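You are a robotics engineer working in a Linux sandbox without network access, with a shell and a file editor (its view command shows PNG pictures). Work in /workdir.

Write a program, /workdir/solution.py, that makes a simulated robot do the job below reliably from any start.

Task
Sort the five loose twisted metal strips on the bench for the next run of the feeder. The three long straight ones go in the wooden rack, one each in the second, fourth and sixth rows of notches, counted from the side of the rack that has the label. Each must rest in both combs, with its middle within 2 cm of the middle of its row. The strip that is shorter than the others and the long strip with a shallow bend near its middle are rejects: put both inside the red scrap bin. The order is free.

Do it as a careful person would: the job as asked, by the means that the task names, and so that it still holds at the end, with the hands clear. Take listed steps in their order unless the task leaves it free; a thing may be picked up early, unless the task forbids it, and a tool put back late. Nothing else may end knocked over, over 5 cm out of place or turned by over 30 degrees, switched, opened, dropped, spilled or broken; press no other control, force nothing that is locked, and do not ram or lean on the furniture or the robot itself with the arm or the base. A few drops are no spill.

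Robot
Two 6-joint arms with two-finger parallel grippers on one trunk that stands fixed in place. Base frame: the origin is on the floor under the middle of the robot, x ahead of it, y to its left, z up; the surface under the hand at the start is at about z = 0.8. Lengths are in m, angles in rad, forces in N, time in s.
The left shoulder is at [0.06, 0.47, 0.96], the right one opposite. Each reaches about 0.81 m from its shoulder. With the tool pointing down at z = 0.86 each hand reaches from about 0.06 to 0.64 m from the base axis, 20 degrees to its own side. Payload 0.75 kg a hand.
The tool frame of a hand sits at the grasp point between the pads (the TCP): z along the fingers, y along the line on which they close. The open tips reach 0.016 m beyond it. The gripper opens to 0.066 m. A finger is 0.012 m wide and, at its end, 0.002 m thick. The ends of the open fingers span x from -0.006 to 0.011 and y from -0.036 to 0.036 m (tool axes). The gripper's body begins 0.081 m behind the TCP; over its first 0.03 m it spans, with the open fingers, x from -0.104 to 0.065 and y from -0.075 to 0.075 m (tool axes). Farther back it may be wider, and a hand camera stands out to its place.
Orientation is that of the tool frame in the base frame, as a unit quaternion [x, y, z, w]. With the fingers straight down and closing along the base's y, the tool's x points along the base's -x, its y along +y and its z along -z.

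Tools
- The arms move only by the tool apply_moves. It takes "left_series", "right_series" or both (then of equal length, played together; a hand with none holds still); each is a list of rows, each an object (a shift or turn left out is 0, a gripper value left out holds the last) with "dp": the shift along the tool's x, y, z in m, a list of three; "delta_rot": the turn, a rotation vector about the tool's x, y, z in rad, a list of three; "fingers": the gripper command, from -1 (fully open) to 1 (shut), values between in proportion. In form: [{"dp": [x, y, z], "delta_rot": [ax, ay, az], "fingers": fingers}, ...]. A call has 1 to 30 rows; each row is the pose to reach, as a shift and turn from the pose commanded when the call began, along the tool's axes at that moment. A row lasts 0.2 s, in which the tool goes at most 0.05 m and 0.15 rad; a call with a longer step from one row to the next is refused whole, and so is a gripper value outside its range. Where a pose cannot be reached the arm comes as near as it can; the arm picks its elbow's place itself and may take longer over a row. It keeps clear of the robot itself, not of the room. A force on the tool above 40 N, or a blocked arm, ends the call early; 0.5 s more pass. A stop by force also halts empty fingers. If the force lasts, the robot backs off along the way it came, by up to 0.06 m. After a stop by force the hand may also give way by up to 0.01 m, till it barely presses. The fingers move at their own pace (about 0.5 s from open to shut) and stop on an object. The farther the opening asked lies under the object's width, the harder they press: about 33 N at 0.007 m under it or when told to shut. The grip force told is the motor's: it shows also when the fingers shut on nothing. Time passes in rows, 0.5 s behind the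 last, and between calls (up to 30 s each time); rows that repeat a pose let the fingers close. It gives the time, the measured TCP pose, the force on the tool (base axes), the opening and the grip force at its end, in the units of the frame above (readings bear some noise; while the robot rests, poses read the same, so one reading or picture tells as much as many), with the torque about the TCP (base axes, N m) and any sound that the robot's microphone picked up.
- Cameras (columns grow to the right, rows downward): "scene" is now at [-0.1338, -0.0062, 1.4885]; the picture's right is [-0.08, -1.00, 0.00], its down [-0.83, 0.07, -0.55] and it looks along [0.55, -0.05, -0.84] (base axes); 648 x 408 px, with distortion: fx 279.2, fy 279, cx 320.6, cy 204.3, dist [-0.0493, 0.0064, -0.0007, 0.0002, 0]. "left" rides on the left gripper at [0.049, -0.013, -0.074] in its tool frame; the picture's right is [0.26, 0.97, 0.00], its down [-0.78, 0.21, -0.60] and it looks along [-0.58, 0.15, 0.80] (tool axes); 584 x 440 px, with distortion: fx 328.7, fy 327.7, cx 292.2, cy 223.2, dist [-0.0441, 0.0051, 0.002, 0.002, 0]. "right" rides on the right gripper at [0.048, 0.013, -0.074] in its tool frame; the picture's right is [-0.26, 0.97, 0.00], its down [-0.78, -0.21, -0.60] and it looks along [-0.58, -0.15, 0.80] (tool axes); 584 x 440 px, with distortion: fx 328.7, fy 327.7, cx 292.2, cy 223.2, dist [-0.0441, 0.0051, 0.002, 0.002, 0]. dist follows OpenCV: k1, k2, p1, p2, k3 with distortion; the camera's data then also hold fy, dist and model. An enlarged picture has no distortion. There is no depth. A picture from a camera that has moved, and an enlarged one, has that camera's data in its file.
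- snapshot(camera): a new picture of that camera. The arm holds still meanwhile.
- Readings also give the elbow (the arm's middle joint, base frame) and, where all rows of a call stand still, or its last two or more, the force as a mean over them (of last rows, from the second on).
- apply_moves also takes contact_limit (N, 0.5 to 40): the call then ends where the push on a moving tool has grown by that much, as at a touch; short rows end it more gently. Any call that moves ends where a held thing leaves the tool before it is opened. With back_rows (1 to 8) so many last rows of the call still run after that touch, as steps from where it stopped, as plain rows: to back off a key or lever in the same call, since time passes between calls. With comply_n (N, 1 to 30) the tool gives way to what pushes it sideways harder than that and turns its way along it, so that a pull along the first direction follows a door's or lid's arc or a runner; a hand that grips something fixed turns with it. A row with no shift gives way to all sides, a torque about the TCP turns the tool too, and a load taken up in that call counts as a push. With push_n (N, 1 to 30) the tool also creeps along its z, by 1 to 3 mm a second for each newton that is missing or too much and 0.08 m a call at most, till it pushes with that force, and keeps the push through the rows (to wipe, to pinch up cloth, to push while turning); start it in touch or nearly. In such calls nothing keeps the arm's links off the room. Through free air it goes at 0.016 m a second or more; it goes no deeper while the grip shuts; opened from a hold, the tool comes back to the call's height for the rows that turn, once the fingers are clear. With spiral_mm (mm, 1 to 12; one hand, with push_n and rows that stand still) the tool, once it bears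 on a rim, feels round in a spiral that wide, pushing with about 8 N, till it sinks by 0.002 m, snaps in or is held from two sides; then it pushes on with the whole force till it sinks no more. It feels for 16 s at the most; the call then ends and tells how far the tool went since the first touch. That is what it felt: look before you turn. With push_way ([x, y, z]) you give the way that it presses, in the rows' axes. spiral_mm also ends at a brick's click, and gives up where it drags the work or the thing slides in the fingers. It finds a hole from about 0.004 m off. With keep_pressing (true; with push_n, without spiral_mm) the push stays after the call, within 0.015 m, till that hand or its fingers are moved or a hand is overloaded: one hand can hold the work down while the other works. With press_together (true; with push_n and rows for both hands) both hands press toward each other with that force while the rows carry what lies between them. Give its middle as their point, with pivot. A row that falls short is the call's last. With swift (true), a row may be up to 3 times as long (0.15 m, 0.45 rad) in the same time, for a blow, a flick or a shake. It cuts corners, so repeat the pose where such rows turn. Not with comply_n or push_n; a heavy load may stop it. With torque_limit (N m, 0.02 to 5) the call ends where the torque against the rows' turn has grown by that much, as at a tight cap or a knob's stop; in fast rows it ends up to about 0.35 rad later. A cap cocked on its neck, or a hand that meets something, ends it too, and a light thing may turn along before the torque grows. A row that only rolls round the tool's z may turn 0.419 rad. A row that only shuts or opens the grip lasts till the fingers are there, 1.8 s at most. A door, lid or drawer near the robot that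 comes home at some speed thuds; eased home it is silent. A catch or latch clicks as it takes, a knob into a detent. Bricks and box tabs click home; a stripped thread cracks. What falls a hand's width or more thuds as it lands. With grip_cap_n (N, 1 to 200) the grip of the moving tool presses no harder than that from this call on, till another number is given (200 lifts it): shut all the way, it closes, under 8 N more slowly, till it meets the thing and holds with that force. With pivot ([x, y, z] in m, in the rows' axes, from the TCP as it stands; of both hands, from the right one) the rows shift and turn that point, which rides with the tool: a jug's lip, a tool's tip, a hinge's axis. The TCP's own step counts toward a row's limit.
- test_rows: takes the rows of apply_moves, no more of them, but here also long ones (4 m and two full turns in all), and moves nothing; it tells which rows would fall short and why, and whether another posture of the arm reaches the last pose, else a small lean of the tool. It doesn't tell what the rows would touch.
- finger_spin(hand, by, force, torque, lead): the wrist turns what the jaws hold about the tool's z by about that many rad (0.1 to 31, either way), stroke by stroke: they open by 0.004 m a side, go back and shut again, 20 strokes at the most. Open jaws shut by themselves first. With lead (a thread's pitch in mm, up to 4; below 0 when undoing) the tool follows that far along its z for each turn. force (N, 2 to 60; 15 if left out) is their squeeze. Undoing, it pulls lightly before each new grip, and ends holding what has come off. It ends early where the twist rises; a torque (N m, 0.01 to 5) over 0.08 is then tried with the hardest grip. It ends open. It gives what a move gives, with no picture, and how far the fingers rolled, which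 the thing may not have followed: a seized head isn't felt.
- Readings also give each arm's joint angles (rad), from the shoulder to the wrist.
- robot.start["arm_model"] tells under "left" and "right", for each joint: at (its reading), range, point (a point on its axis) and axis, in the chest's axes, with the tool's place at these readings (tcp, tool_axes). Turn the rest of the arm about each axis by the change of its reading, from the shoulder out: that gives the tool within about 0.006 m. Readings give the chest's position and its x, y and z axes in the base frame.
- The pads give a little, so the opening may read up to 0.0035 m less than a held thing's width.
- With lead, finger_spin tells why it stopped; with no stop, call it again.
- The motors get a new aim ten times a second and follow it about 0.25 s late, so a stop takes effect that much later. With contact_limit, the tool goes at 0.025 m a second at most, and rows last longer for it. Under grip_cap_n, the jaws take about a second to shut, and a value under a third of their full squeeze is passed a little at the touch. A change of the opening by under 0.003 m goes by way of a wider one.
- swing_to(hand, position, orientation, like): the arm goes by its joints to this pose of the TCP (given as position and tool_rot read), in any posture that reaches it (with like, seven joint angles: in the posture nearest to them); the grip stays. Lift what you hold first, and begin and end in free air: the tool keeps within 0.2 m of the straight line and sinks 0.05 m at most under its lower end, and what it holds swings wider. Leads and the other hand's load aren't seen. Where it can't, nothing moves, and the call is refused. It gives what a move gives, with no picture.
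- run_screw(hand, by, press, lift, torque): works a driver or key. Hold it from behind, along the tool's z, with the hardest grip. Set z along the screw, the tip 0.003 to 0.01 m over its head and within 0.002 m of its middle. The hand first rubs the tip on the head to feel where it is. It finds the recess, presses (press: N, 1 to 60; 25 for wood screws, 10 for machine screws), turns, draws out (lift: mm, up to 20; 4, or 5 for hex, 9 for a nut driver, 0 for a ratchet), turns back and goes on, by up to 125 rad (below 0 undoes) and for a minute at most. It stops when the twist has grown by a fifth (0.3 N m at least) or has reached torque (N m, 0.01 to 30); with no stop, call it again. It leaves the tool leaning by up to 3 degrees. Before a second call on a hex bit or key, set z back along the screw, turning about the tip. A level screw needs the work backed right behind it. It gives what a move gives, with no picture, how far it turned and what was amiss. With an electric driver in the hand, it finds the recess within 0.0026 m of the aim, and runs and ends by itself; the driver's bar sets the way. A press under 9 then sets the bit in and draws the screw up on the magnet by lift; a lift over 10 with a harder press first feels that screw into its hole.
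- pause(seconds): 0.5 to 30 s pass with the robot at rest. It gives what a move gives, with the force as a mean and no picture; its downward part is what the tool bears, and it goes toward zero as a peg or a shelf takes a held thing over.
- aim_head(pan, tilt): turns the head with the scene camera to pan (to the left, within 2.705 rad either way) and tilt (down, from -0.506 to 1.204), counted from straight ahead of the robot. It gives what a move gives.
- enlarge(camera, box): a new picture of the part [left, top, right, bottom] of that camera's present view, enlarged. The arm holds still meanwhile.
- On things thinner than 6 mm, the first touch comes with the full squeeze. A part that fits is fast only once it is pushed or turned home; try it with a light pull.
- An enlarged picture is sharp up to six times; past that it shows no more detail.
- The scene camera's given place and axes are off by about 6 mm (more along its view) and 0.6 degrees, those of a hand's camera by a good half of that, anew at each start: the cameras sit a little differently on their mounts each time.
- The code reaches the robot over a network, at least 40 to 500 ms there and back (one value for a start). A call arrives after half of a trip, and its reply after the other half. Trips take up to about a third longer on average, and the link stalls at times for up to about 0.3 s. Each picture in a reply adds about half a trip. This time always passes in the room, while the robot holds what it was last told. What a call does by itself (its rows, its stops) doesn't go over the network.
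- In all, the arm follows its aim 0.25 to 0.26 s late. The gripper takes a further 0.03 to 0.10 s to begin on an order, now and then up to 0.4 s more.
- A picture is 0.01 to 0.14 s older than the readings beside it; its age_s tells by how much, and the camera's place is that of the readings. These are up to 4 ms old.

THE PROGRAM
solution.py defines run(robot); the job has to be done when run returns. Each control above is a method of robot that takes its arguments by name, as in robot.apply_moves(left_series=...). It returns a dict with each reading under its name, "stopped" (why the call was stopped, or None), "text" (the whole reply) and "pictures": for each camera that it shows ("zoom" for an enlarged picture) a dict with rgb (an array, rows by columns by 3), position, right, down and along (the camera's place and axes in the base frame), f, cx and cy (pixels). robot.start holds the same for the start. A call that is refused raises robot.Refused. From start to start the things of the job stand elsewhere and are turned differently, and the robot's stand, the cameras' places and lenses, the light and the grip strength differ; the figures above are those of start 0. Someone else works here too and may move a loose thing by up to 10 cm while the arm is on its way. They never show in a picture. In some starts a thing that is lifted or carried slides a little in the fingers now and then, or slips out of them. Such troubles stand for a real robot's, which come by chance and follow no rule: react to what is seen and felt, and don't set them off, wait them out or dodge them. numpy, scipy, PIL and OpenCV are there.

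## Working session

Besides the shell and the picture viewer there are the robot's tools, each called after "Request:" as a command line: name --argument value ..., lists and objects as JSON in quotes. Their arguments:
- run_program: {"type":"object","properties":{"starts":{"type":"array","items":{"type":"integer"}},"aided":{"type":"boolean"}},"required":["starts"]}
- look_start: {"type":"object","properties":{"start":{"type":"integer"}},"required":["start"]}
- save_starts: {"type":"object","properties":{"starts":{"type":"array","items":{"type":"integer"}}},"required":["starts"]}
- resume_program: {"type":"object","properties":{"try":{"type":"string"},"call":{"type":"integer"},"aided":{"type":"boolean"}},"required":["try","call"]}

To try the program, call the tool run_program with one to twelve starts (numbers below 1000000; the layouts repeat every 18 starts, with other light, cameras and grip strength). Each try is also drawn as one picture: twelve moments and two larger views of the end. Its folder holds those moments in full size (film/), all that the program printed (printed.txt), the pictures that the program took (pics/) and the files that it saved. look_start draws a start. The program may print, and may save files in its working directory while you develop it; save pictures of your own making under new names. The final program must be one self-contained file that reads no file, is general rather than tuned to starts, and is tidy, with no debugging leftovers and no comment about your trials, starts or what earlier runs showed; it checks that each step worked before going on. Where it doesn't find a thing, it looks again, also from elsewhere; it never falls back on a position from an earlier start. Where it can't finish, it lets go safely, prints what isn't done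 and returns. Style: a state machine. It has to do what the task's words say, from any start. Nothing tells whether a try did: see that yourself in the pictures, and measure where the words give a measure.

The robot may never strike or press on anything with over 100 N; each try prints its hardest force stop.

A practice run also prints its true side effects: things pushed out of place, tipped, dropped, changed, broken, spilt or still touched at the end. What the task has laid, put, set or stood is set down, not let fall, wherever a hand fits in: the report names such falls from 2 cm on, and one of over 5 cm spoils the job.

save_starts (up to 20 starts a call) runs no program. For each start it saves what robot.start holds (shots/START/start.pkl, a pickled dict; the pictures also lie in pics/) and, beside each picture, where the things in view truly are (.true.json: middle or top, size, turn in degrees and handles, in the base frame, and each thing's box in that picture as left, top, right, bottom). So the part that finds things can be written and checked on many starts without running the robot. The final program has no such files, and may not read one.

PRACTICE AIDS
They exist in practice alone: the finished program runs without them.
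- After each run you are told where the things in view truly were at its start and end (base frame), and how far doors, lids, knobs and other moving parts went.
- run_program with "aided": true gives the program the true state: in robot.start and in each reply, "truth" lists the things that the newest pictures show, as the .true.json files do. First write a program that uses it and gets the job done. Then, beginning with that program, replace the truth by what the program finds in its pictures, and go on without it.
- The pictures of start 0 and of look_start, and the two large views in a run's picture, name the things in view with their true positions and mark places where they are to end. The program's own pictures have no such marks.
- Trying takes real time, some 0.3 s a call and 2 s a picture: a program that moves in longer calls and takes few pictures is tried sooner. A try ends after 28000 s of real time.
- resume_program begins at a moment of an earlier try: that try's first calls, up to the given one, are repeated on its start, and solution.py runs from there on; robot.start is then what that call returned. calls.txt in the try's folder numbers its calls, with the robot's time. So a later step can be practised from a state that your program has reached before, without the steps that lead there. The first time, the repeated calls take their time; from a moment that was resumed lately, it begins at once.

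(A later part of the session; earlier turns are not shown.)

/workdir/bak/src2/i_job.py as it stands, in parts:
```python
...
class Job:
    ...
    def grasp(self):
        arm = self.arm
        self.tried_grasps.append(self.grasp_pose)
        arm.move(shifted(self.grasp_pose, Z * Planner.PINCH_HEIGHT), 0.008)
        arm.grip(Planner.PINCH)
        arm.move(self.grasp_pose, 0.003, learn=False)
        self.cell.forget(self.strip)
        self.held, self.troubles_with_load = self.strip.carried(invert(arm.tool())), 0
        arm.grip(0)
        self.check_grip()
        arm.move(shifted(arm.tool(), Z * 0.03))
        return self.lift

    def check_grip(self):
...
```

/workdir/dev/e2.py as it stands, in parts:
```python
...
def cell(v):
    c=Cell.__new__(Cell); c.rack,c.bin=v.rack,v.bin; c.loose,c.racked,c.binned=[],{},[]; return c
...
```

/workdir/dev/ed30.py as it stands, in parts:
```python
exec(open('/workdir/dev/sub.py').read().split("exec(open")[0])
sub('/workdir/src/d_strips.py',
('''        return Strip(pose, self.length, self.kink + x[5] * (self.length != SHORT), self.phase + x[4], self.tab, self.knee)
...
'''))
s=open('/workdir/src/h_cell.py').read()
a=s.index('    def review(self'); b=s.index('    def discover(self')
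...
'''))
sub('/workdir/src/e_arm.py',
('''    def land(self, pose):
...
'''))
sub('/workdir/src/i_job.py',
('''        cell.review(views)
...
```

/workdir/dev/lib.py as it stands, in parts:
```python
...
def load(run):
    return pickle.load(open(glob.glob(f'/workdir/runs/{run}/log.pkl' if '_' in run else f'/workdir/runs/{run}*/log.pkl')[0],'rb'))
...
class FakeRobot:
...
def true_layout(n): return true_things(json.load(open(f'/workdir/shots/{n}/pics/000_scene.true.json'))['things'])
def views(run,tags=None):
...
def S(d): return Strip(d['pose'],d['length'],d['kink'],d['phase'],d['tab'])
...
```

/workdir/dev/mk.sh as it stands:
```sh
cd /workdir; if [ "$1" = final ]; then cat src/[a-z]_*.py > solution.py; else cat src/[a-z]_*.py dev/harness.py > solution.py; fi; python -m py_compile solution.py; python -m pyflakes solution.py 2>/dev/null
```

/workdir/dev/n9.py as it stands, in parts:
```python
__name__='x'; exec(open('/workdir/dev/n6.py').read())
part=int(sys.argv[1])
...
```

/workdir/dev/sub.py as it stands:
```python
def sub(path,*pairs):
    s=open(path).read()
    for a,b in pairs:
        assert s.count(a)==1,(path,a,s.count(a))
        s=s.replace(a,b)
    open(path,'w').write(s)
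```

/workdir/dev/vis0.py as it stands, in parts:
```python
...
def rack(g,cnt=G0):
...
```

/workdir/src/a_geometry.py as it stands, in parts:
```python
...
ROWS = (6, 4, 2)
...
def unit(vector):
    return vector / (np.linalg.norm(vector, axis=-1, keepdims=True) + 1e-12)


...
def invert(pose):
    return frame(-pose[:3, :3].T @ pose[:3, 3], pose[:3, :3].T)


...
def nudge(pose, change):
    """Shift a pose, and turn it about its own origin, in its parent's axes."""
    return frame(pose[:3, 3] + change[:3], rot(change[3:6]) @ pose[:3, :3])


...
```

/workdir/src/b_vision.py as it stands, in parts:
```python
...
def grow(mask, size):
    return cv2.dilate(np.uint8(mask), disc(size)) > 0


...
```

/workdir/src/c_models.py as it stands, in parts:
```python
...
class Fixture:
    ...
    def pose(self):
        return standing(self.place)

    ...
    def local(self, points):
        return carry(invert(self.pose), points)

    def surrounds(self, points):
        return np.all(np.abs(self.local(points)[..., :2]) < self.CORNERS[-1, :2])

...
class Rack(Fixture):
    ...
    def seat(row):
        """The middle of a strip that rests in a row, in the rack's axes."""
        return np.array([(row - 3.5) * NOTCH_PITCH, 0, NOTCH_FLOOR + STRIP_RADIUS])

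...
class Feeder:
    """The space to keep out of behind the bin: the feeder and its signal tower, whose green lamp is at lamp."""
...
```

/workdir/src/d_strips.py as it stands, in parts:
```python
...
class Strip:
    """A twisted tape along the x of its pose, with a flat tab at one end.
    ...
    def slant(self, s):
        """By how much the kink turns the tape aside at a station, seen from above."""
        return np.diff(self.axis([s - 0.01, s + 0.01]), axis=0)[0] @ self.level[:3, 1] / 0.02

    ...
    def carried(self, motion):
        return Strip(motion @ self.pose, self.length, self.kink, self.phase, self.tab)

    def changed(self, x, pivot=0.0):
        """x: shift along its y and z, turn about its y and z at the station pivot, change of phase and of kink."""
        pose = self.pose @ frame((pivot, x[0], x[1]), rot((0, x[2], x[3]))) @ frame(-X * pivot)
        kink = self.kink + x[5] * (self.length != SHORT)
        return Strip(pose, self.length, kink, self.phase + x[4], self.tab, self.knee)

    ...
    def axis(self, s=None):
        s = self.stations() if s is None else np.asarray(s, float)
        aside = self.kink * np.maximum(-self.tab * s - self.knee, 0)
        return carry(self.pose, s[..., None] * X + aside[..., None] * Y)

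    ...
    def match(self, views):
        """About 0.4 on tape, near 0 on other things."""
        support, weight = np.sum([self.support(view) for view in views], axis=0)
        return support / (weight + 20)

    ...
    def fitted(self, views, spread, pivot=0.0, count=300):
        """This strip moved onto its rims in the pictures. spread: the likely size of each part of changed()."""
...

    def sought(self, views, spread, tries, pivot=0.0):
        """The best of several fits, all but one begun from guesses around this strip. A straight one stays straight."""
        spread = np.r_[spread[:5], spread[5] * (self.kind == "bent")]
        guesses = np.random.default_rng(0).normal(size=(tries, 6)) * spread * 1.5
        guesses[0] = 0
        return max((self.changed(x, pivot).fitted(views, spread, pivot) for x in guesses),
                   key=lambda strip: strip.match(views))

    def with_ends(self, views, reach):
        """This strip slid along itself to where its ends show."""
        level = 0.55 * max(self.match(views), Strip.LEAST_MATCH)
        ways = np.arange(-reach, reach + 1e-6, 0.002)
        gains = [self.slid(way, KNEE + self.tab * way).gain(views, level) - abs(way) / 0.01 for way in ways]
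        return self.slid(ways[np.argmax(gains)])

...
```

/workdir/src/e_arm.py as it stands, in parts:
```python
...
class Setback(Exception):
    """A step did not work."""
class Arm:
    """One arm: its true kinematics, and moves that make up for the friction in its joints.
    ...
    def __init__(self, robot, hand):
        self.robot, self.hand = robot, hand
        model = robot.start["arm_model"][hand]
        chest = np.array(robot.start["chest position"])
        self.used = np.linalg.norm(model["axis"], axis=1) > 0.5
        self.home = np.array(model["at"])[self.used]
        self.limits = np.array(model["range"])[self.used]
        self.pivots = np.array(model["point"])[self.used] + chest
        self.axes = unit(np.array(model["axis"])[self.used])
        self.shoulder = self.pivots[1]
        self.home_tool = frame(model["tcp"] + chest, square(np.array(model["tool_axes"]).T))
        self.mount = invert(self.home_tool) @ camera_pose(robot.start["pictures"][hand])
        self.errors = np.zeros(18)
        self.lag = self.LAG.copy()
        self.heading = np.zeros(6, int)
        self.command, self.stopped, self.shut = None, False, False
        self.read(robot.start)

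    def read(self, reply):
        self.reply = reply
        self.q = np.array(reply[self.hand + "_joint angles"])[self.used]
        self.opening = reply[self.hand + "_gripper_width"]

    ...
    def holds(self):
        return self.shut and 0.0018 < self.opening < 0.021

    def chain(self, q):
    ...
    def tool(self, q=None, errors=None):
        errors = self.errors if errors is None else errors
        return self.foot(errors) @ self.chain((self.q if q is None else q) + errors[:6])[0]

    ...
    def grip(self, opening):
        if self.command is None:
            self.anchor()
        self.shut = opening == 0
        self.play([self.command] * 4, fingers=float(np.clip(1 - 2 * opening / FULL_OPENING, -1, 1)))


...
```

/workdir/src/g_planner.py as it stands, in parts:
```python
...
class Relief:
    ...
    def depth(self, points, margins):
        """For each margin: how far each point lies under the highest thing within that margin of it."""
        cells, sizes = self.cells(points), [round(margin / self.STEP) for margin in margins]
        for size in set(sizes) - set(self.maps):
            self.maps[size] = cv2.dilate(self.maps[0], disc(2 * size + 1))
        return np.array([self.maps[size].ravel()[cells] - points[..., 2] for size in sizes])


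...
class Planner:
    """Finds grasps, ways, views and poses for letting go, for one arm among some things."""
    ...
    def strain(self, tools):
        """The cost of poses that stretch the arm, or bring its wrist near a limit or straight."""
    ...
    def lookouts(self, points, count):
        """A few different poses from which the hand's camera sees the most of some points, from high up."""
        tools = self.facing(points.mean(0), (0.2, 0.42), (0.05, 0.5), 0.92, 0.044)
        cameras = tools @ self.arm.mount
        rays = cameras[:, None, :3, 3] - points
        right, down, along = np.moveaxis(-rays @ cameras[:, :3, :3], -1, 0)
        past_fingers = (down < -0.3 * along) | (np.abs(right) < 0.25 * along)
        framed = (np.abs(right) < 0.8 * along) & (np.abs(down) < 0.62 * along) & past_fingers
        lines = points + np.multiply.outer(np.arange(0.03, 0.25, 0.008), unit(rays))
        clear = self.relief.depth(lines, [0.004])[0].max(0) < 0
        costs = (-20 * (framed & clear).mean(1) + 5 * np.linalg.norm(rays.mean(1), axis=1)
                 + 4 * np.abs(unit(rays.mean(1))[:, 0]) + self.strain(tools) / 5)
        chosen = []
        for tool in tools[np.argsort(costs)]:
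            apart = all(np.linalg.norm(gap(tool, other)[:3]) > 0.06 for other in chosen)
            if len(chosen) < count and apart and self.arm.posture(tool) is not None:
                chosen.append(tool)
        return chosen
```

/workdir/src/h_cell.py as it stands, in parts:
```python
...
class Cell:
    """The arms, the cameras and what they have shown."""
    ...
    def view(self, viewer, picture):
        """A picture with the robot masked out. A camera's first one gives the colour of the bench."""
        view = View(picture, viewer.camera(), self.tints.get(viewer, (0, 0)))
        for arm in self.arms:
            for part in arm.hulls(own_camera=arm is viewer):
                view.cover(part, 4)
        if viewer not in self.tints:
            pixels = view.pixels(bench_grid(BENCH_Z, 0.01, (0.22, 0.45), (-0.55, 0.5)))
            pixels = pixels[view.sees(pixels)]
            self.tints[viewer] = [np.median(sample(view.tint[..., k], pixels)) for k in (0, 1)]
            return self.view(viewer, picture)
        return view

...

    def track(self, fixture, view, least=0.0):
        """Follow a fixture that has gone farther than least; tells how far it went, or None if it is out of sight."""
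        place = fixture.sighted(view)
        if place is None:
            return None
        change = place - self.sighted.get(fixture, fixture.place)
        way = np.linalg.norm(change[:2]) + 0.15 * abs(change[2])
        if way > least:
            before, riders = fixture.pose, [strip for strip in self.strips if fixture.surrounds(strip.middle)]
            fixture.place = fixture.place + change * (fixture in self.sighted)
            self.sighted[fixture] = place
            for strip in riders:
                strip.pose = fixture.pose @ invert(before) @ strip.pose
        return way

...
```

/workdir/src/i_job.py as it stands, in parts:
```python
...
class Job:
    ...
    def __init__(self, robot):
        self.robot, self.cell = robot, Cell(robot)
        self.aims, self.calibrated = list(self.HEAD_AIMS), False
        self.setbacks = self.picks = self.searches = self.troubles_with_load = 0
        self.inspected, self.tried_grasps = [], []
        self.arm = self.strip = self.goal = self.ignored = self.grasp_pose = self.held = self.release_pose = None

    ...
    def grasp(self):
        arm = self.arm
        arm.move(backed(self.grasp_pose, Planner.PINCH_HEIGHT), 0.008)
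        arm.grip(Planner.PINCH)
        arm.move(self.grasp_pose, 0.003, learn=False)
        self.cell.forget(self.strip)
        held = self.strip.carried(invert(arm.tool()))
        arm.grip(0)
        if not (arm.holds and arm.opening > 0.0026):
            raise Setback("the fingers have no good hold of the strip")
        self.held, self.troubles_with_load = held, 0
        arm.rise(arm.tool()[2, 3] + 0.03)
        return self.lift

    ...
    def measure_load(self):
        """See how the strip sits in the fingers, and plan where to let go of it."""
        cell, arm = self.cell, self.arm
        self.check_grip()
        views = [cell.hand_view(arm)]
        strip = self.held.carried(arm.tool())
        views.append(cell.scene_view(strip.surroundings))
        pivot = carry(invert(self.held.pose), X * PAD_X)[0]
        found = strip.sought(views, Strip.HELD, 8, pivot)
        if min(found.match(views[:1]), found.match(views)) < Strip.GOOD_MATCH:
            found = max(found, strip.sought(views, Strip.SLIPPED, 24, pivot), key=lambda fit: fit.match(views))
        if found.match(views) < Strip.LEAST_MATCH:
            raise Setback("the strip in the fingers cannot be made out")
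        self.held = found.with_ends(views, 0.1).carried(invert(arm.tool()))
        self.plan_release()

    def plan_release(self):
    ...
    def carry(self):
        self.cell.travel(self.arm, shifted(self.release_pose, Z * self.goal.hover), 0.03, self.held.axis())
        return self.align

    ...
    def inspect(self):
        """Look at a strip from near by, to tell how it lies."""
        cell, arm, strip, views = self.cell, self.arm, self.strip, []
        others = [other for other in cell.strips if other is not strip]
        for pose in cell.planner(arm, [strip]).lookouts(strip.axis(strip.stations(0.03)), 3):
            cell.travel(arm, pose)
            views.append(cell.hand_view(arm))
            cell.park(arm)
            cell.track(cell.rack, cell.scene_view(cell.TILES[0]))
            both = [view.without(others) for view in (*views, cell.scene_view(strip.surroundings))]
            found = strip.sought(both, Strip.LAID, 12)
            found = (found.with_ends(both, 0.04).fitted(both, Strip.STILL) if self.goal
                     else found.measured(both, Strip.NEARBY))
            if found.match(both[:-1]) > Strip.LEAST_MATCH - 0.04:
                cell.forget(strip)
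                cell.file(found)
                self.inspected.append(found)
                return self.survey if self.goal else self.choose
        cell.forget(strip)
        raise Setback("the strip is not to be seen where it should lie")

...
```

```bash
cd /workdir && python - <<'EOF'
exec(open('/workdir/dev/lib.py').read())
import os
for d in sorted(glob.glob('/workdir/runs/019_start*')):
    log=load(os.path.basename(d)); shut={'left':0,'right':0}; F=[]; G=[]
    for n,k,r in log:
        if n in('apply_moves','swing_to'):
            for h in shut:
                rows=k.get(h+'_series')
                if rows and 'fingers' in rows[-1]: shut[h]=rows[-1]['fingers']==1
                (F if shut[h] else G).append(r[h+'_finger_force'])
    print(d[-7:],min(F),max(F),max(G),end=' | ')
EOF
cat > dev/ed31.py <<'EOF'
exec(open('/workdir/dev/sub.py').read().split("exec(open")[0])
s=open('/workdir/src/d_strips.py').read()
a=s.index('    def sought(self'); b=s.index('    def with_ends(self')
s=s[:a]+'''    def sought(self, views, spreads, pivot=0.0):
        """Where it is now, sought in ever wider spreads till a fit is good. A far fit must be clearly the better."""
        def merit(fit):
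            shift = np.linalg.norm(fit.axis([-0.1, 0.1]) - self.axis([-0.1, 0.1]), axis=1).max()
            return fit.match(views) - min(5 * shift, 0.06)

        free = np.r_[np.ones(5), self.kind == "bent"]
        best = self.fitted(views, free * Strip.STILL, pivot)
        for spread, tries in zip(free * spreads, (10, 24)):
            guesses = [np.zeros(6), *np.random.default_rng(0).normal(size=(tries, 6)) * spread * 1.5]
            best = max(best, *(self.changed(x, pivot).fitted(views, spread, pivot) for x in guesses), key=merit)
            if min(best.match(views[:1]), best.match(views)) > Strip.GOOD_MATCH:
                break
        return best

'''+s[b:]
open('/workdir/src/d_strips.py','w').write(s)
sub('/workdir/src/h_cell.py',
('''                view.cover(part, 4)
''','''                view.cover(part, 4)
        if viewer in self.arms:
            view.covered |= grow(view.dark & grow(view.covered, 61), 5)
'''),
('''    def track(self, fixture''','''    def register(self, view):
        """Correct the pose of a hand camera's picture by the rack, if that shows well."""
        fit = self.rack.fit(view, lambda x: nudge(view.pose, x), np.diag(np.repeat((0.003, 0.008), 3) ** 2), 1000)
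        if fit:
            view.pose = nudge(view.pose, fit.x)

    def track(self, fixture'''))
sub('/workdir/src/i_job.py',
('''        held = self.strip.carried(invert(arm.tool()))
        arm.grip(0)
        if not (arm.holds and arm.opening > 0.0026):
            raise Setback("the fingers have no good hold of the strip")
        self.held, self.troubles_with_load = held, 0
''','''        self.held, self.troubles_with_load = self.strip.carried(invert(arm.tool())), 0
        arm.grip(0)
        if not (arm.holds and arm.opening > 0.0026):
            self.held = None
            raise Setback("the fingers have no good hold of the strip")
'''),
('''        found = strip.sought(views, Strip.HELD, 8, pivot)
        if min(found.match(views[:1]), found.match(views)) < Strip.GOOD_MATCH:
            found = max(found, strip.sought(views, Strip.SLIPPED, 24, pivot), key=lambda fit: fit.match(views))
''','''        found = strip.sought(views, [Strip.HELD, Strip.SLIPPED], pivot)
'''),
('''        self.held = found.with_ends(views, 0.1).carried(invert(arm.tool()))
''','''        self.held = found.with_ends(views, 0.1).carried(invert(arm.tool()))
        self.least_match = min(0.7 * found.match(views[:1]), Strip.LEAST_MATCH)
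'''),
('''.match(views) < Strip.LEAST_MATCH:
            raise Setback("the strip has shifted''','''.match(views) < self.least_match:
            raise Setback("the strip has shifted'''),
('''        self.inspected, self.tried_grasps = [], []
''','''        self.inspected, self.tried_grasps, self.least_match = [], [], Strip.LEAST_MATCH
'''),
('''            both = [view.without''','''            cell.register(views[-1])
            both = [view.without'''),
('''strip.sought(both, Strip.LAID, 12)''','''strip.sought(both, [Strip.LAID])'''))
EOF
python dev/ed31.py
cat > dev/n10.py <<'EOF'
exec(open('/workdir/dev/sub.py').read().split("def sub")[0]+open('/workdir/dev/lib.py').read())
def cover(P,tool,points):
    cam=tool@P.arm.mount; r,d,a=carry(invert(cam),points).T
    fr=(abs(r)<.85*a)&(abs(d)<.65*a)&((d<-.3*a)|(abs(r)<.25*a)); lines=points+np.multiply.outer(np.arange(0.03,0.25,0.008),unit(cam[:3,3]-points))
    ray=cam[:3,3]-points.mean(0)
    return '%.0f%%(%d,%d,%d)'%(100*(fr&(P.relief.depth(lines,[.002])[0].max(0)<0)).mean(),*ray*100)
for n in (0,3,9,14):
    rb=FakeRobot(n); rack,bin_,S_=true_layout(n); L=Arm(rb,'left'); R=Arm(rb,'right')
    th=[rack,bin_,Feeder(np.r_[rack.place[:2]+(.07,.606),0])]
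    pts=carry(bin_.pose,[(.05*np.sign(bin_.pose[0,0]),y,.012) for y in np.linspace(-.16,.16,11)])
    P=Planner(L,th); print(n,'bin',*[cover(P,t,pts) for t in P.lookouts(pts,3)],end=' | ')
    for x in (.075,.015,-.045):
        pts=carry(rack.pose,[(x,y,.033) for y in np.linspace(-.16,.16,11)]); Q=Planner(R,th)
        print(*[cover(Q,t,pts) for t in Q.lookouts(pts,2)],end=' | ')
    print()
EOF
echo; OMP_NUM_THREADS=1 python dev/n10.py
python - <<'EOF'
exec(open('/workdir/dev/sub.py').read().split("exec(open")[0])
sub('/workdir/src/g_planner.py',('''        costs = (-20 * (framed & clear).mean(1) + 5 * np.linalg.norm(rays.mean(1), axis=1)
                 + 4 * np.abs(unit(rays.mean(1))[:, 0]) + self.strain(tools) / 5)
''','''        slant = unit(rays.mean(1))
        costs = (-20 * (framed & clear).mean(1) + 5 * np.linalg.norm(rays.mean(1), axis=1)
                 + 4 * np.abs(slant[:, 0]) - 15 * slant[:, 2] + self.strain(tools) / 5)
'''))
EOF
OMP_NUM_THREADS=1 python dev/n10.py
```

```text
t304929 32.3 33.9 0.2 | rt37813 24.4 25.5 0.4 | t426545 32.4 33.6 0.4 | t552884 32.4 33.7 0.4 | t628860 24.3 25.5 0.3 | t738399 32.1 33.9 0.2 | t772768 31.9 33.9 0.2 | t818086 19.2 20.6 0.2 | t876409 32.4 33.6 0.3 | t878650 32.5 33.8 0.2 | t918969 31.3 32.6 0.2 | t941634 32.3 33.8 0.9 | 
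0 bin 100%(-10,9,37) 100%(-11,-3,32) 100%(-14,6,31) | 100%(-6,-22,25) 100%(-7,0,34) | 100%(-6,-22,25) 100%(-6,-7,33) | 100%(-3,-21,16) 100%(-1,-3,34) | 
3 bin 100%(-14,6,31) 100%(-10,9,37) 100%(-11,-3,32) | 100%(-13,-21,22) 100%(-14,-25,13) | 100%(-6,-22,25) 100%(-7,0,34) | 100%(-5,-30,12) 100%(-3,-1,32) | 
9 bin 100%(-14,6,31) 100%(-11,-3,32) 100%(-15,20,27) | 100%(-14,-21,22) 100%(-9,-22,28) | 100%(-6,-22,25) 100%(-9,-26,13) | 100%(-5,-30,12) 100%(-6,-21,15) | 
14 bin 100%(-10,9,37) 100%(-11,-3,32) 100%(-13,5,27) | 100%(-6,-22,25) 100%(-9,-26,13) | 100%(-5,-30,12) 100%(-6,-22,25) | 100%(-3,-21,16) 100%(-1,-3,34) | 
0 bin 100%(-10,9,37) 100%(-11,-3,32) 100%(-13,1,38) | 100%(-7,0,34) 100%(-13,3,39) | 100%(-7,0,34) 100%(-13,3,39) | 100%(-1,-3,34) 100%(-6,-3,38) | 
3 bin 100%(-11,-3,32) 100%(-10,9,37) 100%(-13,1,38) | 100%(-14,-6,35) 100%(-16,0,27) | 100%(-7,0,34) 100%(-13,3,39) | 100%(-3,-1,32) 100%(-6,-3,38) | 
9 bin 100%(-11,-3,32) 100%(-13,1,38) 100%(-10,9,37) | 100%(-14,-6,35) 100%(-16,0,27) | 100%(-7,0,34) 100%(-13,3,39) | 100%(-3,-1,32) 100%(-6,-3,38) | 
14 bin 100%(-10,9,37) 100%(-11,-3,32) 100%(-13,1,38) | 100%(-7,0,34) 100%(-13,3,39) | 100%(-7,0,34) 100%(-13,3,39) | 100%(-1,-3,34) 100%(-6,-3,38) | 
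```

```bash
cd /workdir && python - <<'EOF'
exec(open('/workdir/dev/sub.py').read().split("exec(open")[0])
sub('/workdir/src/e_arm.py',('''        self.command, self.stopped, self.shut = None, False, False
''','''        self.command, self.stopped = None, False
'''),('''        return self.shut and 0.0018 < self.opening < 0.021
''','''        return self.reply[self.hand + "_finger_force"] > 4 and 0.0018 < self.opening < 0.021
'''),('''        self.shut = opening == 0
''',''))
EOF
grep -n "shut" src/*.py
cat > dev/n11.py <<'EOF'
exec(open('/workdir/dev/lib.py').read())
import os
for d in sorted(glob.glob('/workdir/runs/019_start*'))[int(sys.argv[1])::2]:
    run=os.path.basename(d); V=views(run,['inspect']); out=[]
    for a,t,b in zip(V,V[1:],V[2:]):
        if a.cam=='right' and b.cam=='zoom' and t.cam=='zoom':
            s=S(a.extra['strip']); rack=b.rack
            if not rack.surrounds(s.middle) or len(out)>4: continue
            line=''
            for reg in (0,1):
                if reg:
                    c=Cell.__new__(Cell); c.rack=rack; p=a.pose.copy(); c.register(a); line+='' if np.abs(p-a.pose).max() else 'N'
                f=s.sought([a,b],[Strip.LAID]); f=f.with_ends([a,b],.04).fitted([a,b],Strip.STILL)
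                r=min(np.hypot(*(rack.local(f.axis([-.1,.1]))-rack.seat(row)).T[::2]).max() for row in ROWS)
                line+=f"{r*1e3:.1f}/{f.match([a]):.2f}"+'> '[reg]
            out.append(line)
    print(run[9:],*out,flush=True)
EOF
(OMP_NUM_THREADS=1 timeout 570 python dev/n11.py 0 > /tmp/a0 &  OMP_NUM_THREADS=1 timeout 570 python dev/n11.py 1 > /tmp/a1; wait); cat /tmp/a0 /tmp/a1
```

```text
304929 0.9/0.40>0.9/0.40  1.0/0.42>1.0/0.42  0.8/0.41>0.9/0.40 
426545 1.1/0.41>1.3/0.42  1.0/0.21>1.4/0.21  1.1/0.19>1.1/0.19  1.3/0.21>1.0/0.21  0.8/0.22>1.0/0.21 
628860 1.9/0.42>1.9/0.43  0.6/0.27>0.7/0.26  1.1/0.39>1.0/0.38 
772768 3.4/0.08>3.2/0.08  19.5/0.06>25.8/0.13  14.7/0.04>14.8/0.04  39.7/0.36>39.3/0.36  3.3/0.28>3.4/0.28 
876409 1.0/0.39>1.0/0.39  1.3/0.40>1.2/0.41  1.3/0.26>1.1/0.27 
918969 1.4/0.42>0.9/0.42  1.4/0.25>0.9/0.26  1.5/0.22>1.1/0.24  1.0/0.41>0.9/0.41 
37813 1.0/0.42>0.6/0.43  0.9/0.41>0.8/0.42  1.2/0.44>0.9/0.44 
552884 1.0/0.40>1.0/0.41  1.4/0.27>1.5/0.27  1.2/0.39>1.2/0.39 
738399 2.8/0.38>2.3/0.40  1.9/0.41>1.3/0.42  1.0/0.37>1.2/0.37 
818086 0.9/0.43>1.0/0.44  1.3/0.41>1.3/0.41  1.0/0.41>0.9/0.41 
878650 0.7/0.38>0.5/0.38  1.4/0.40>1.1/0.41  1.6/0.43>1.2/0.43 
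941634 1.8/0.40>1.6/0.43  1.1/0.18>1.0/0.20  1.4/0.18>1.0/0.21  6.5/0.22>1.0/0.16  1.2/0.43>1.3/0.44 
```

```bash
cd /workdir && grep -n "def register\|def sought\|least_match\|finger_force\|slant\[" src/*.py | cut -c1-150; awk 'length>120{print FILENAME": "FNR": "length}' src/*; rm -rf bak/src6; cp -r src bak/src6; sh dev/mk.sh; tail -2 solution.py
```

```text
src/d_strips.py:150:    def sought(self, views, spreads, pivot=0.0):
src/e_arm.py:48:        return self.reply[self.hand + "_finger_force"] > 4 and 0.0018 < self.opening < 0.021
src/g_planner.py:238:                 + 4 * np.abs(slant[:, 0]) - 15 * slant[:, 2] + self.strain(tools) / 5)
src/h_cell.py:132:    def register(self, view):
src/i_job.py:15:        self.inspected, self.tried_grasps, self.least_match = [], [], Strip.LEAST_MATCH
src/i_job.py:188:        self.least_match = min(0.7 * found.match(views[:1]), Strip.LEAST_MATCH)
src/i_job.py:234:        if self.held.carried(arm.tool()).fitted(views, Strip.STILL).match(views) < self.least_match:
    except Exception: print(_tb.format_exc()[-1500:])
    finally: _pk.dump(R.log,open('log.pkl','wb')); print('picks',J.picks,'time',R.t)
```

Request:
run_program --starts '[772768,426545,941634,90001,180002,270005]'

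```text
start 772768: the program ran to its end; ended at 591 s after 276 calls; force stops 0; side effects: none; picture: runs/020_start772768/film.png
truly, at the start (base frame, m): twisted metal strip middle [0.487, -0.328, 0.809], turned -90.0 degrees; sixth rack groove top [0.69, -0.28, 0.824], turned -90.0 degrees; twisted metal strip middle [0.429, -0.332, 0.809], turned -90.0 degrees; fourth rack groove top [0.63, -0.28, 0.824], turned -90.0 degrees; twisted metal strip middle [0.268, -0.279, 0.809], turned -90.0 degrees; second rack groove top [0.57, -0.28, 0.824], turned -90.0 degrees; short twisted strip middle [0.312, 0.134, 0.809], turned -81.0 degrees; red scrap bin middle [0.57, 0.12, 0.862], turned 0.0 degrees; bent twisted strip middle [0.393, 0.138, 0.809], turned -91.0 degrees
truly, at the end (base frame, m): twisted metal strip middle [0.689, -0.279, 0.833], turned -90.0 degrees; sixth rack groove top [0.69, -0.28, 0.824], turned -90.0 degrees; twisted metal strip middle [0.63, -0.282, 0.833], turned -90.0 degrees; fourth rack groove top [0.63, -0.28, 0.824], turned -90.0 degrees; twisted metal strip middle [0.571, -0.281, 0.833], turned -90.0 degrees; second rack groove top [0.57, -0.28, 0.824], turned -90.0 degrees; short twisted strip middle [0.601, 0.163, 0.813], turned -92.0 degrees; red scrap bin middle [0.57, 0.12, 0.862], turned 0.0 degrees; bent twisted strip middle [0.587, 0.126, 0.821], turned -92.0 degrees; second tube brush tuft middle [0.521, 0.402, 0.814], slid to -0.0 (shut 0.0, open 0.002); first tube brush tuft middle [0.529, 0.402, 0.814], slid to -0.0 (shut 0.0, open 0.002); third tube brush tuft middle [0.521, 0.402, 0.806], slid to -0.0 (shut 0.0, open 0.002)
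truly, parts that move: first tube brush tuft slides from 0 (shut) to 2 (open) mm: -0 at the start, -0 to -0 on the way, -0 at the end; third tube brush tuft slides from 0 (shut) to 2 (open) mm: -0 at the start, -0 to -0 on the way, -0 at the end; second tube brush tuft slides from 0 (shut) to 2 (open) mm: -0 at the start, -0 to -0 on the way, -0 at the end; red emergency stop slides from 0 (shut) to 8 (open) mm: 0 at the start, 0 to 0 on the way, 0 at the end; black lift switch turns from 0 (shut) to 60 (open) degrees: 0 at the start, 0 to 0 on the way, 0 at the end; fourth tube brush tuft slides from 0 (shut) to 2 (open) mm: -0 at the start, -0 to -0 on the way, -0 at the end; green feed button slides from 0 (shut) to 5 (open) mm: -0 at the start, -0 to -0 on the way, -0 at the end; blue reset button slides from 0 (shut) to 5 (open) mm: -0 at the start, -0 to -0 on the way, -0 at the end
Done: three strips are racked, two are in the bin.
picks 5 time 586.7

start 426545: the program ran to its end; ended at 566 s after 269 calls; force stops 0; side effects: none; picture: runs/020_start426545/film.png
truly, at the start (base frame, m): twisted metal strip middle [0.41, -0.38, 0.809], turned -90.0 degrees; sixth rack groove top [0.64, -0.33, 0.824], turned -90.0 degrees; twisted metal strip middle [0.316, -0.38, 0.809], turned -90.0 degrees; fourth rack groove top [0.58, -0.33, 0.824], turned -90.0 degrees; twisted metal strip middle [0.278, -0.376, 0.809], turned -90.0 degrees; second rack groove top [0.52, -0.33, 0.824], turned -90.0 degrees; short twisted strip middle [0.297, 0.057, 0.809], turned -98.0 degrees; red scrap bin middle [0.534, 0.043, 0.862], turned 2.0 degrees; bent twisted strip middle [0.384, 0.014, 0.809], turned 83.0 degrees; second tube brush tuft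 middle [0.471, 0.352, 0.814], slid to -0.0 (shut 0.0, open 0.002); first tube brush tuft middle [0.479, 0.352, 0.814], slid to -0.0 (shut 0.0, open 0.002); third tube brush tuft middle [0.471, 0.352, 0.806], slid to -0.0 (shut 0.0, open 0.002); brass push rod middle [0.524, 0.5, 0.81], turned -89.0 degrees; red emergency stop middle [0.628, 0.408, 0.892], slid to 0.0 (shut 0.0, open 0.008); black lift switch middle [0.628, 0.475, 0.876], turned to 0.0 degrees (shut 0.0, open 60.0); green feed button middle [0.628, 0.54, 0.87], slid to -0.0 (shut 0.0, open 0.005)
truly, at the end (base frame, m): twisted metal strip middle [0.64, -0.329, 0.833], turned -90.0 degrees; sixth rack groove top [0.641, -0.33, 0.824], turned -90.0 degrees; twisted metal strip middle [0.58, -0.33, 0.833], turned -90.0 degrees; fourth rack groove top [0.581, -0.33, 0.824], turned -90.0 degrees; twisted metal strip middle [0.52, -0.33, 0.833], turned -90.0 degrees; second rack groove top [0.521, -0.33, 0.824], turned -90.0 degrees; short twisted strip middle [0.585, 0.086, 0.813], turned -87.0 degrees; red scrap bin middle [0.534, 0.043, 0.862], turned 2.0 degrees; bent twisted strip middle [0.58, 0.052, 0.819], turned 97.0 degrees; second tube brush tuft middle [0.471, 0.352, 0.814], slid to -0.0 (shut 0.0, open 0.002); first tube brush tuft middle [0.479, 0.352, 0.814], slid to -0.0 (shut 0.0, open 0.002); third tube brush tuft middle [0.471, 0.352, 0.806], slid to -0.0 (shut 0.0, open 0.002); brass push rod middle [0.524, 0.5, 0.81], turned -89.0 degrees; red emergency stop middle [0.628, 0.408, 0.892], slid to 0.0 (shut 0.0, open 0.008); black lift switch middle [0.628, 0.475, 0.876], turned to 0.0 degrees (shut 0.0, open 60.0); green feed button middle [0.628, 0.54, 0.87], slid to -0.0 (shut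 0.0, open 0.005)
truly, parts that move: second tube brush tuft slides from 0 (shut) to 2 (open) mm: -0 at the start, -0 to -0 on the way, -0 at the end; first tube brush tuft slides from 0 (shut) to 2 (open) mm: -0 at the start, -0 to -0 on the way, -0 at the end; third tube brush tuft slides from 0 (shut) to 2 (open) mm: -0 at the start, -0 to -0 on the way, -0 at the end; red emergency stop slides from 0 (shut) to 8 (open) mm: 0 at the start, 0 to 0 on the way, 0 at the end; black lift switch turns from 0 (shut) to 60 (open) degrees: 0 at the start, 0 to 0 on the way, 0 at the end; green feed button slides from 0 (shut) to 5 (open) mm: -0 at the start, -0 to -0 on the way, -0 at the end; black pusher bar slides from 0 (shut) to 68 (open) mm: 0 at the start, 0 to 0 on the way, 0 at the end; fourth tube brush tuft slides from 0 (shut) to 2 (open) mm: -0 at the start, -0 to -0 on the way, -0 at the end
Done: three strips are racked, two are in the bin.
picks 5 time 562.0

start 941634: the program ran to its end; ended at 610 s after 252 calls; force stops 0; side effects: none; picture: runs/020_start941634/film.png
truly, at the start (base frame, m): twisted metal strip middle [0.44, -0.373, 0.809], turned -90.0 degrees; sixth rack groove top [0.64, -0.33, 0.824], turned -90.0 degrees; twisted metal strip middle [0.334, -0.383, 0.809], turned -90.0 degrees; fourth rack groove top [0.58, -0.33, 0.824], turned -90.0 degrees; twisted metal strip middle [0.218, -0.349, 0.809], turned -90.0 degrees; second rack groove top [0.52, -0.33, 0.824], turned -90.0 degrees; short twisted strip middle [0.244, 0.092, 0.809], turned 84.0 degrees; red scrap bin middle [0.532, 0.068, 0.862], turned -170.0 degrees; bent twisted strip middle [0.364, 0.035, 0.809], turned -95.0 degrees; second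 tube brush tuft middle [0.471, 0.352, 0.814], slid to -0.0 (shut 0.0, open 0.002); first tube brush tuft middle [0.479, 0.352, 0.814], slid to -0.0 (shut 0.0, open 0.002); third tube brush tuft middle [0.471, 0.352, 0.806], slid to -0.0 (shut 0.0, open 0.002); brass push rod middle [0.524, 0.5, 0.81], turned -89.0 degrees; red emergency stop middle [0.628, 0.408, 0.892], slid to 0.0 (shut 0.0, open 0.008); black lift switch middle [0.628, 0.475, 0.876], turned to 0.0 degrees (shut 0.0, open 60.0); green feed button middle [0.628, 0.54, 0.87], slid to -0.0 (shut 0.0, open 0.005)
truly, at the end (base frame, m): twisted metal strip middle [0.64, -0.331, 0.833], turned -90.0 degrees; sixth rack groove top [0.639, -0.33, 0.824], turned -90.0 degrees; twisted metal strip middle [0.578, -0.329, 0.833], turned -90.0 degrees; fourth rack groove top [0.579, -0.33, 0.824], turned -90.0 degrees; twisted metal strip middle [0.519, -0.33, 0.833], turned -90.0 degrees; second rack groove top [0.519, -0.33, 0.824], turned -90.0 degrees; short twisted strip middle [0.575, 0.118, 0.813], turned 100.0 degrees; red scrap bin middle [0.532, 0.068, 0.862], turned -170.0 degrees; bent twisted strip middle [0.542, 0.076, 0.813], turned -80.0 degrees; second tube brush tuft middle [0.471, 0.352, 0.814], slid to -0.0 (shut 0.0, open 0.002); first tube brush tuft middle [0.479, 0.352, 0.814], slid to -0.0 (shut 0.0, open 0.002); third tube brush tuft middle [0.471, 0.352, 0.806], slid to -0.0 (shut 0.0, open 0.002); fourth tube brush tuft middle [0.479, 0.352, 0.806], slid to -0.0 (shut 0.0, open 0.002); brass push rod middle [0.524, 0.5, 0.81], turned -89.0 degrees; red emergency stop middle [0.628, 0.408, 0.892], slid to 0.0 (shut 0.0, open 0.008); black lift switch middle [0.628, 0.475, 0.876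], turned to 0.0 degrees (shut 0.0, open 60.0)
truly, parts that move: second tube brush tuft slides from 0 (shut) to 2 (open) mm: -0 at the start, -0 to -0 on the way, -0 at the end; first tube brush tuft slides from 0 (shut) to 2 (open) mm: -0 at the start, -0 to -0 on the way, -0 at the end; third tube brush tuft slides from 0 (shut) to 2 (open) mm: -0 at the start, -0 to -0 on the way, -0 at the end; red emergency stop slides from 0 (shut) to 8 (open) mm: 0 at the start, 0 to 0 on the way, 0 at the end; black lift switch turns from 0 (shut) to 60 (open) degrees: 0 at the start, 0 to 0 on the way, 0 at the end; green feed button slides from 0 (shut) to 5 (open) mm: -0 at the start, -0 to -0 on the way, -0 at the end; black pusher bar slides from 0 (shut) to 68 (open) mm: 0 at the start, 0 to 0 on the way, 0 at the end; fourth tube brush tuft slides from 0 (shut) to 2 (open) mm: -0 at the start, -0 to -0 on the way, -0 at the end
Done: three strips are racked, two are in the bin.
picks 5 time 604.4

start 90001: the program ran to its end; ended at 614 s after 264 calls; force stops 0; side effects: none; picture: runs/020_start90001/film.png
truly, at the start (base frame, m): twisted metal strip middle [0.443, -0.334, 0.809], turned -90.0 degrees; sixth rack groove top [0.64, -0.28, 0.824], turned -90.0 degrees; twisted metal strip middle [0.338, -0.329, 0.809], turned -90.0 degrees; fourth rack groove top [0.58, -0.28, 0.824], turned -90.0 degrees; twisted metal strip middle [0.231, -0.327, 0.809], turned -90.0 degrees; second rack groove top [0.52, -0.28, 0.824], turned -90.0 degrees; short twisted strip middle [0.262, 0.222, 0.809], turned 95.0 degrees; red scrap bin middle [0.522, 0.084, 0.862], turned -170.0 degrees; bent twisted strip middle [0.379, 0.12, 0.809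], turned -90.0 degrees; second tube brush tuft middle [0.471, 0.402, 0.814], slid to -0.0 (shut 0.0, open 0.002); first tube brush tuft middle [0.479, 0.402, 0.814], slid to -0.0 (shut 0.0, open 0.002); third tube brush tuft middle [0.471, 0.402, 0.806], slid to -0.0 (shut 0.0, open 0.002); red emergency stop middle [0.628, 0.458, 0.892], slid to 0.0 (shut 0.0, open 0.008); brass push rod middle [0.524, 0.55, 0.81], turned -89.0 degrees; black lift switch middle [0.628, 0.525, 0.876], turned to 0.0 degrees (shut 0.0, open 60.0)
truly, at the end (base frame, m): twisted metal strip middle [0.642, -0.279, 0.833], turned -90.0 degrees; sixth rack groove top [0.643, -0.28, 0.824], turned -90.0 degrees; twisted metal strip middle [0.584, -0.279, 0.833], turned -90.0 degrees; fourth rack groove top [0.583, -0.28, 0.824], turned -90.0 degrees; twisted metal strip middle [0.522, -0.279, 0.833], turned -90.0 degrees; second rack groove top [0.523, -0.28, 0.824], turned -90.0 degrees; short twisted strip middle [0.575, 0.133, 0.813], turned 97.0 degrees; red scrap bin middle [0.522, 0.084, 0.862], turned -170.0 degrees; bent twisted strip middle [0.568, 0.104, 0.813], turned -83.0 degrees; second tube brush tuft middle [0.471, 0.402, 0.814], slid to -0.0 (shut 0.0, open 0.002); first tube brush tuft middle [0.479, 0.402, 0.814], slid to -0.0 (shut 0.0, open 0.002); third tube brush tuft middle [0.471, 0.402, 0.806], slid to -0.0 (shut 0.0, open 0.002); fourth tube brush tuft middle [0.479, 0.402, 0.806], slid to -0.0 (shut 0.0, open 0.002); red emergency stop middle [0.628, 0.458, 0.892], slid to 0.0 (shut 0.0, open 0.008); brass push rod middle [0.524, 0.55, 0.81], turned -89.0 degrees; pliers middle [0.571, -0.533, 0.808], turned 0.0 degrees
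truly, parts that move: second tube brush tuft slides from 0 (shut) to 2 (open) mm: -0 at the start, -0 to -0 on the way, -0 at the end; first tube brush tuft slides from 0 (shut) to 2 (open) mm: -0 at the start, -0 to -0 on the way, -0 at the end; third tube brush tuft slides from 0 (shut) to 2 (open) mm: -0 at the start, -0 to -0 on the way, -0 at the end; red emergency stop slides from 0 (shut) to 8 (open) mm: 0 at the start, 0 to 0 on the way, 0 at the end; black lift switch turns from 0 (shut) to 60 (open) degrees: 0 at the start, 0 to 0 on the way, 0 at the end; black pusher bar slides from 0 (shut) to 68 (open) mm: 0 at the start, 0 to 0 on the way, 0 at the end; green feed button slides from 0 (shut) to 5 (open) mm: -0 at the start, -0 to -0 on the way, -0 at the end; fourth tube brush tuft slides from 0 (shut) to 2 (open) mm: -0 at the start, -0 to -0 on the way, -0 at the end
Done: three strips are racked, two are in the bin.
picks 5 time 609.1

start 180002: the program ran to its end; ended at 532 s after 250 calls; force stops 0; side effects: none; picture: runs/020_start180002/film.png
truly, at the start (base frame, m): twisted metal strip middle [0.447, -0.276, 0.809], turned -90.0 degrees; sixth rack groove top [0.64, -0.23, 0.824], turned -90.0 degrees; twisted metal strip middle [0.35, -0.271, 0.809], turned -90.0 degrees; fourth rack groove top [0.58, -0.23, 0.824], turned -90.0 degrees; twisted metal strip middle [0.277, -0.271, 0.809], turned -90.0 degrees; second rack groove top [0.52, -0.23, 0.824], turned -90.0 degrees; short twisted strip middle [0.241, 0.046, 0.809], turned 73.0 degrees; red scrap bin middle [0.524, 0.21, 0.862], turned -174.0 degrees; bent twisted strip middle [0.379, 0.17, 0.809], turned -90.0 degrees; second tube brush tuft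 middle [0.471, 0.452, 0.814], slid to -0.0 (shut 0.0, open 0.002); first tube brush tuft middle [0.479, 0.452, 0.814], slid to -0.0 (shut 0.0, open 0.002); third tube brush tuft middle [0.471, 0.452, 0.806], slid to -0.0 (shut 0.0, open 0.002); red emergency stop middle [0.628, 0.508, 0.892], slid to 0.0 (shut 0.0, open 0.008); black lift switch middle [0.628, 0.575, 0.876], turned to 0.0 degrees (shut 0.0, open 60.0); brass push rod middle [0.524, 0.6, 0.81], turned -89.0 degrees; green feed button middle [0.628, 0.64, 0.87], slid to -0.0 (shut 0.0, open 0.005)
truly, at the end (base frame, m): twisted metal strip middle [0.64, -0.232, 0.833], turned -90.0 degrees; sixth rack groove top [0.64, -0.23, 0.824], turned -90.0 degrees; twisted metal strip middle [0.58, -0.229, 0.833], turned -90.0 degrees; fourth rack groove top [0.58, -0.23, 0.824], turned -90.0 degrees; twisted metal strip middle [0.519, -0.231, 0.833], turned -90.0 degrees; second rack groove top [0.52, -0.23, 0.824], turned -90.0 degrees; short twisted strip middle [0.571, 0.255, 0.813], turned 96.0 degrees; red scrap bin middle [0.524, 0.21, 0.862], turned -174.0 degrees; bent twisted strip middle [0.526, 0.22, 0.813], turned -80.0 degrees; second tube brush tuft middle [0.471, 0.452, 0.814], slid to -0.0 (shut 0.0, open 0.002); first tube brush tuft middle [0.479, 0.452, 0.814], slid to -0.0 (shut 0.0, open 0.002); third tube brush tuft middle [0.471, 0.452, 0.806], slid to -0.0 (shut 0.0, open 0.002); fourth tube brush tuft middle [0.479, 0.452, 0.806], slid to -0.0 (shut 0.0, open 0.002); red emergency stop middle [0.628, 0.508, 0.892], slid to 0.0 (shut 0.0, open 0.008); pliers middle [0.571, -0.483, 0.808], turned 0.0 degrees; black lift switch middle [0.628, 0.575, 0.876], turned to 0.0 degrees (shut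 0.0, open 60.0)
truly, parts that move: second tube brush tuft slides from 0 (shut) to 2 (open) mm: -0 at the start, -0 to -0 on the way, -0 at the end; first tube brush tuft slides from 0 (shut) to 2 (open) mm: -0 at the start, -0 to -0 on the way, -0 at the end; third tube brush tuft slides from 0 (shut) to 2 (open) mm: -0 at the start, -0 to -0 on the way, -0 at the end; red emergency stop slides from 0 (shut) to 8 (open) mm: 0 at the start, 0 to 0 on the way, 0 at the end; black lift switch turns from 0 (shut) to 60 (open) degrees: 0 at the start, 0 to 0 on the way, 0 at the end; green feed button slides from 0 (shut) to 5 (open) mm: -0 at the start, -0 to -0 on the way, -0 at the end; fourth tube brush tuft slides from 0 (shut) to 2 (open) mm: -0 at the start, -0 to -0 on the way, -0 at the end; wooden strip lift slides from 0 (shut) to 50 (open) mm: -0 at the start, -0 to -0 on the way, -0 at the end
Done: three strips are racked, two are in the bin.
picks 5 time 527.7

start 270005: the program ran to its end; ended at 645 s after 256 calls; force stops 0; side effects: none; picture: runs/020_start270005/film.png
truly, at the start (base frame, m): twisted metal strip middle [0.434, -0.388, 0.809], turned -90.0 degrees; sixth rack groove top [0.64, -0.33, 0.824], turned -90.0 degrees; twisted metal strip middle [0.358, -0.382, 0.809], turned -90.0 degrees; fourth rack groove top [0.58, -0.33, 0.824], turned -90.0 degrees; twisted metal strip middle [0.231, -0.344, 0.809], turned -90.0 degrees; second rack groove top [0.52, -0.33, 0.824], turned -90.0 degrees; short twisted strip middle [0.241, 0.054, 0.809], turned 74.0 degrees; red scrap bin middle [0.53, 0.091, 0.862], turned -179.0 degrees; bent twisted strip middle [0.353, 0.083, 0.809], turned -94.0 degrees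; second tube brush tuft middle [0.471, 0.352, 0.814], slid to -0.0 (shut 0.0, open 0.002); first tube brush tuft middle [0.479, 0.352, 0.814], slid to -0.0 (shut 0.0, open 0.002); third tube brush tuft middle [0.471, 0.352, 0.806], slid to -0.0 (shut 0.0, open 0.002); brass push rod middle [0.524, 0.5, 0.81], turned -89.0 degrees; red emergency stop middle [0.628, 0.408, 0.892], slid to 0.0 (shut 0.0, open 0.008); black lift switch middle [0.628, 0.475, 0.876], turned to 0.0 degrees (shut 0.0, open 60.0); green feed button middle [0.628, 0.54, 0.87], slid to -0.0 (shut 0.0, open 0.005)
truly, at the end (base frame, m): twisted metal strip middle [0.641, -0.329, 0.833], turned -90.0 degrees; sixth rack groove top [0.642, -0.33, 0.824], turned -90.0 degrees; twisted metal strip middle [0.582, -0.33, 0.833], turned -90.0 degrees; fourth rack groove top [0.582, -0.33, 0.824], turned -90.0 degrees; twisted metal strip middle [0.522, -0.328, 0.833], turned -89.0 degrees; second rack groove top [0.522, -0.33, 0.824], turned -90.0 degrees; short twisted strip middle [0.566, 0.132, 0.813], turned 90.0 degrees; red scrap bin middle [0.53, 0.091, 0.862], turned -179.0 degrees; bent twisted strip middle [0.539, 0.096, 0.813], turned -89.0 degrees; second tube brush tuft middle [0.471, 0.352, 0.814], slid to -0.0 (shut 0.0, open 0.002); first tube brush tuft middle [0.479, 0.352, 0.814], slid to -0.0 (shut 0.0, open 0.002); third tube brush tuft middle [0.471, 0.352, 0.806], slid to -0.0 (shut 0.0, open 0.002); brass push rod middle [0.524, 0.5, 0.81], turned -89.0 degrees; red emergency stop middle [0.628, 0.408, 0.892], slid to 0.0 (shut 0.0, open 0.008); black lift switch middle [0.628, 0.475, 0.876], turned to 0.0 degrees (shut 0.0, open 60.0); green feed button middle [0.628,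 0.54, 0.87], slid to -0.0 (shut 0.0, open 0.005)
truly, parts that move: second tube brush tuft slides from 0 (shut) to 2 (open) mm: -0 at the start, -0 to -0 on the way, -0 at the end; first tube brush tuft slides from 0 (shut) to 2 (open) mm: -0 at the start, -0 to -0 on the way, -0 at the end; third tube brush tuft slides from 0 (shut) to 2 (open) mm: -0 at the start, -0 to -0 on the way, -0 at the end; red emergency stop slides from 0 (shut) to 8 (open) mm: 0 at the start, 0 to 0 on the way, 0 at the end; black lift switch turns from 0 (shut) to 60 (open) degrees: 0 at the start, 0 to 0 on the way, 0 at the end; green feed button slides from 0 (shut) to 5 (open) mm: -0 at the start, -0 to -0 on the way, -0 at the end; black pusher bar slides from 0 (shut) to 68 (open) mm: 0 at the start, 0 to 0 on the way, 0 at the end; fourth tube brush tuft slides from 0 (shut) to 2 (open) mm: -0 at the start, -0 to -0 on the way, -0 at the end
Done: three strips are racked, two are in the bin.
picks 5 time 638.6
```

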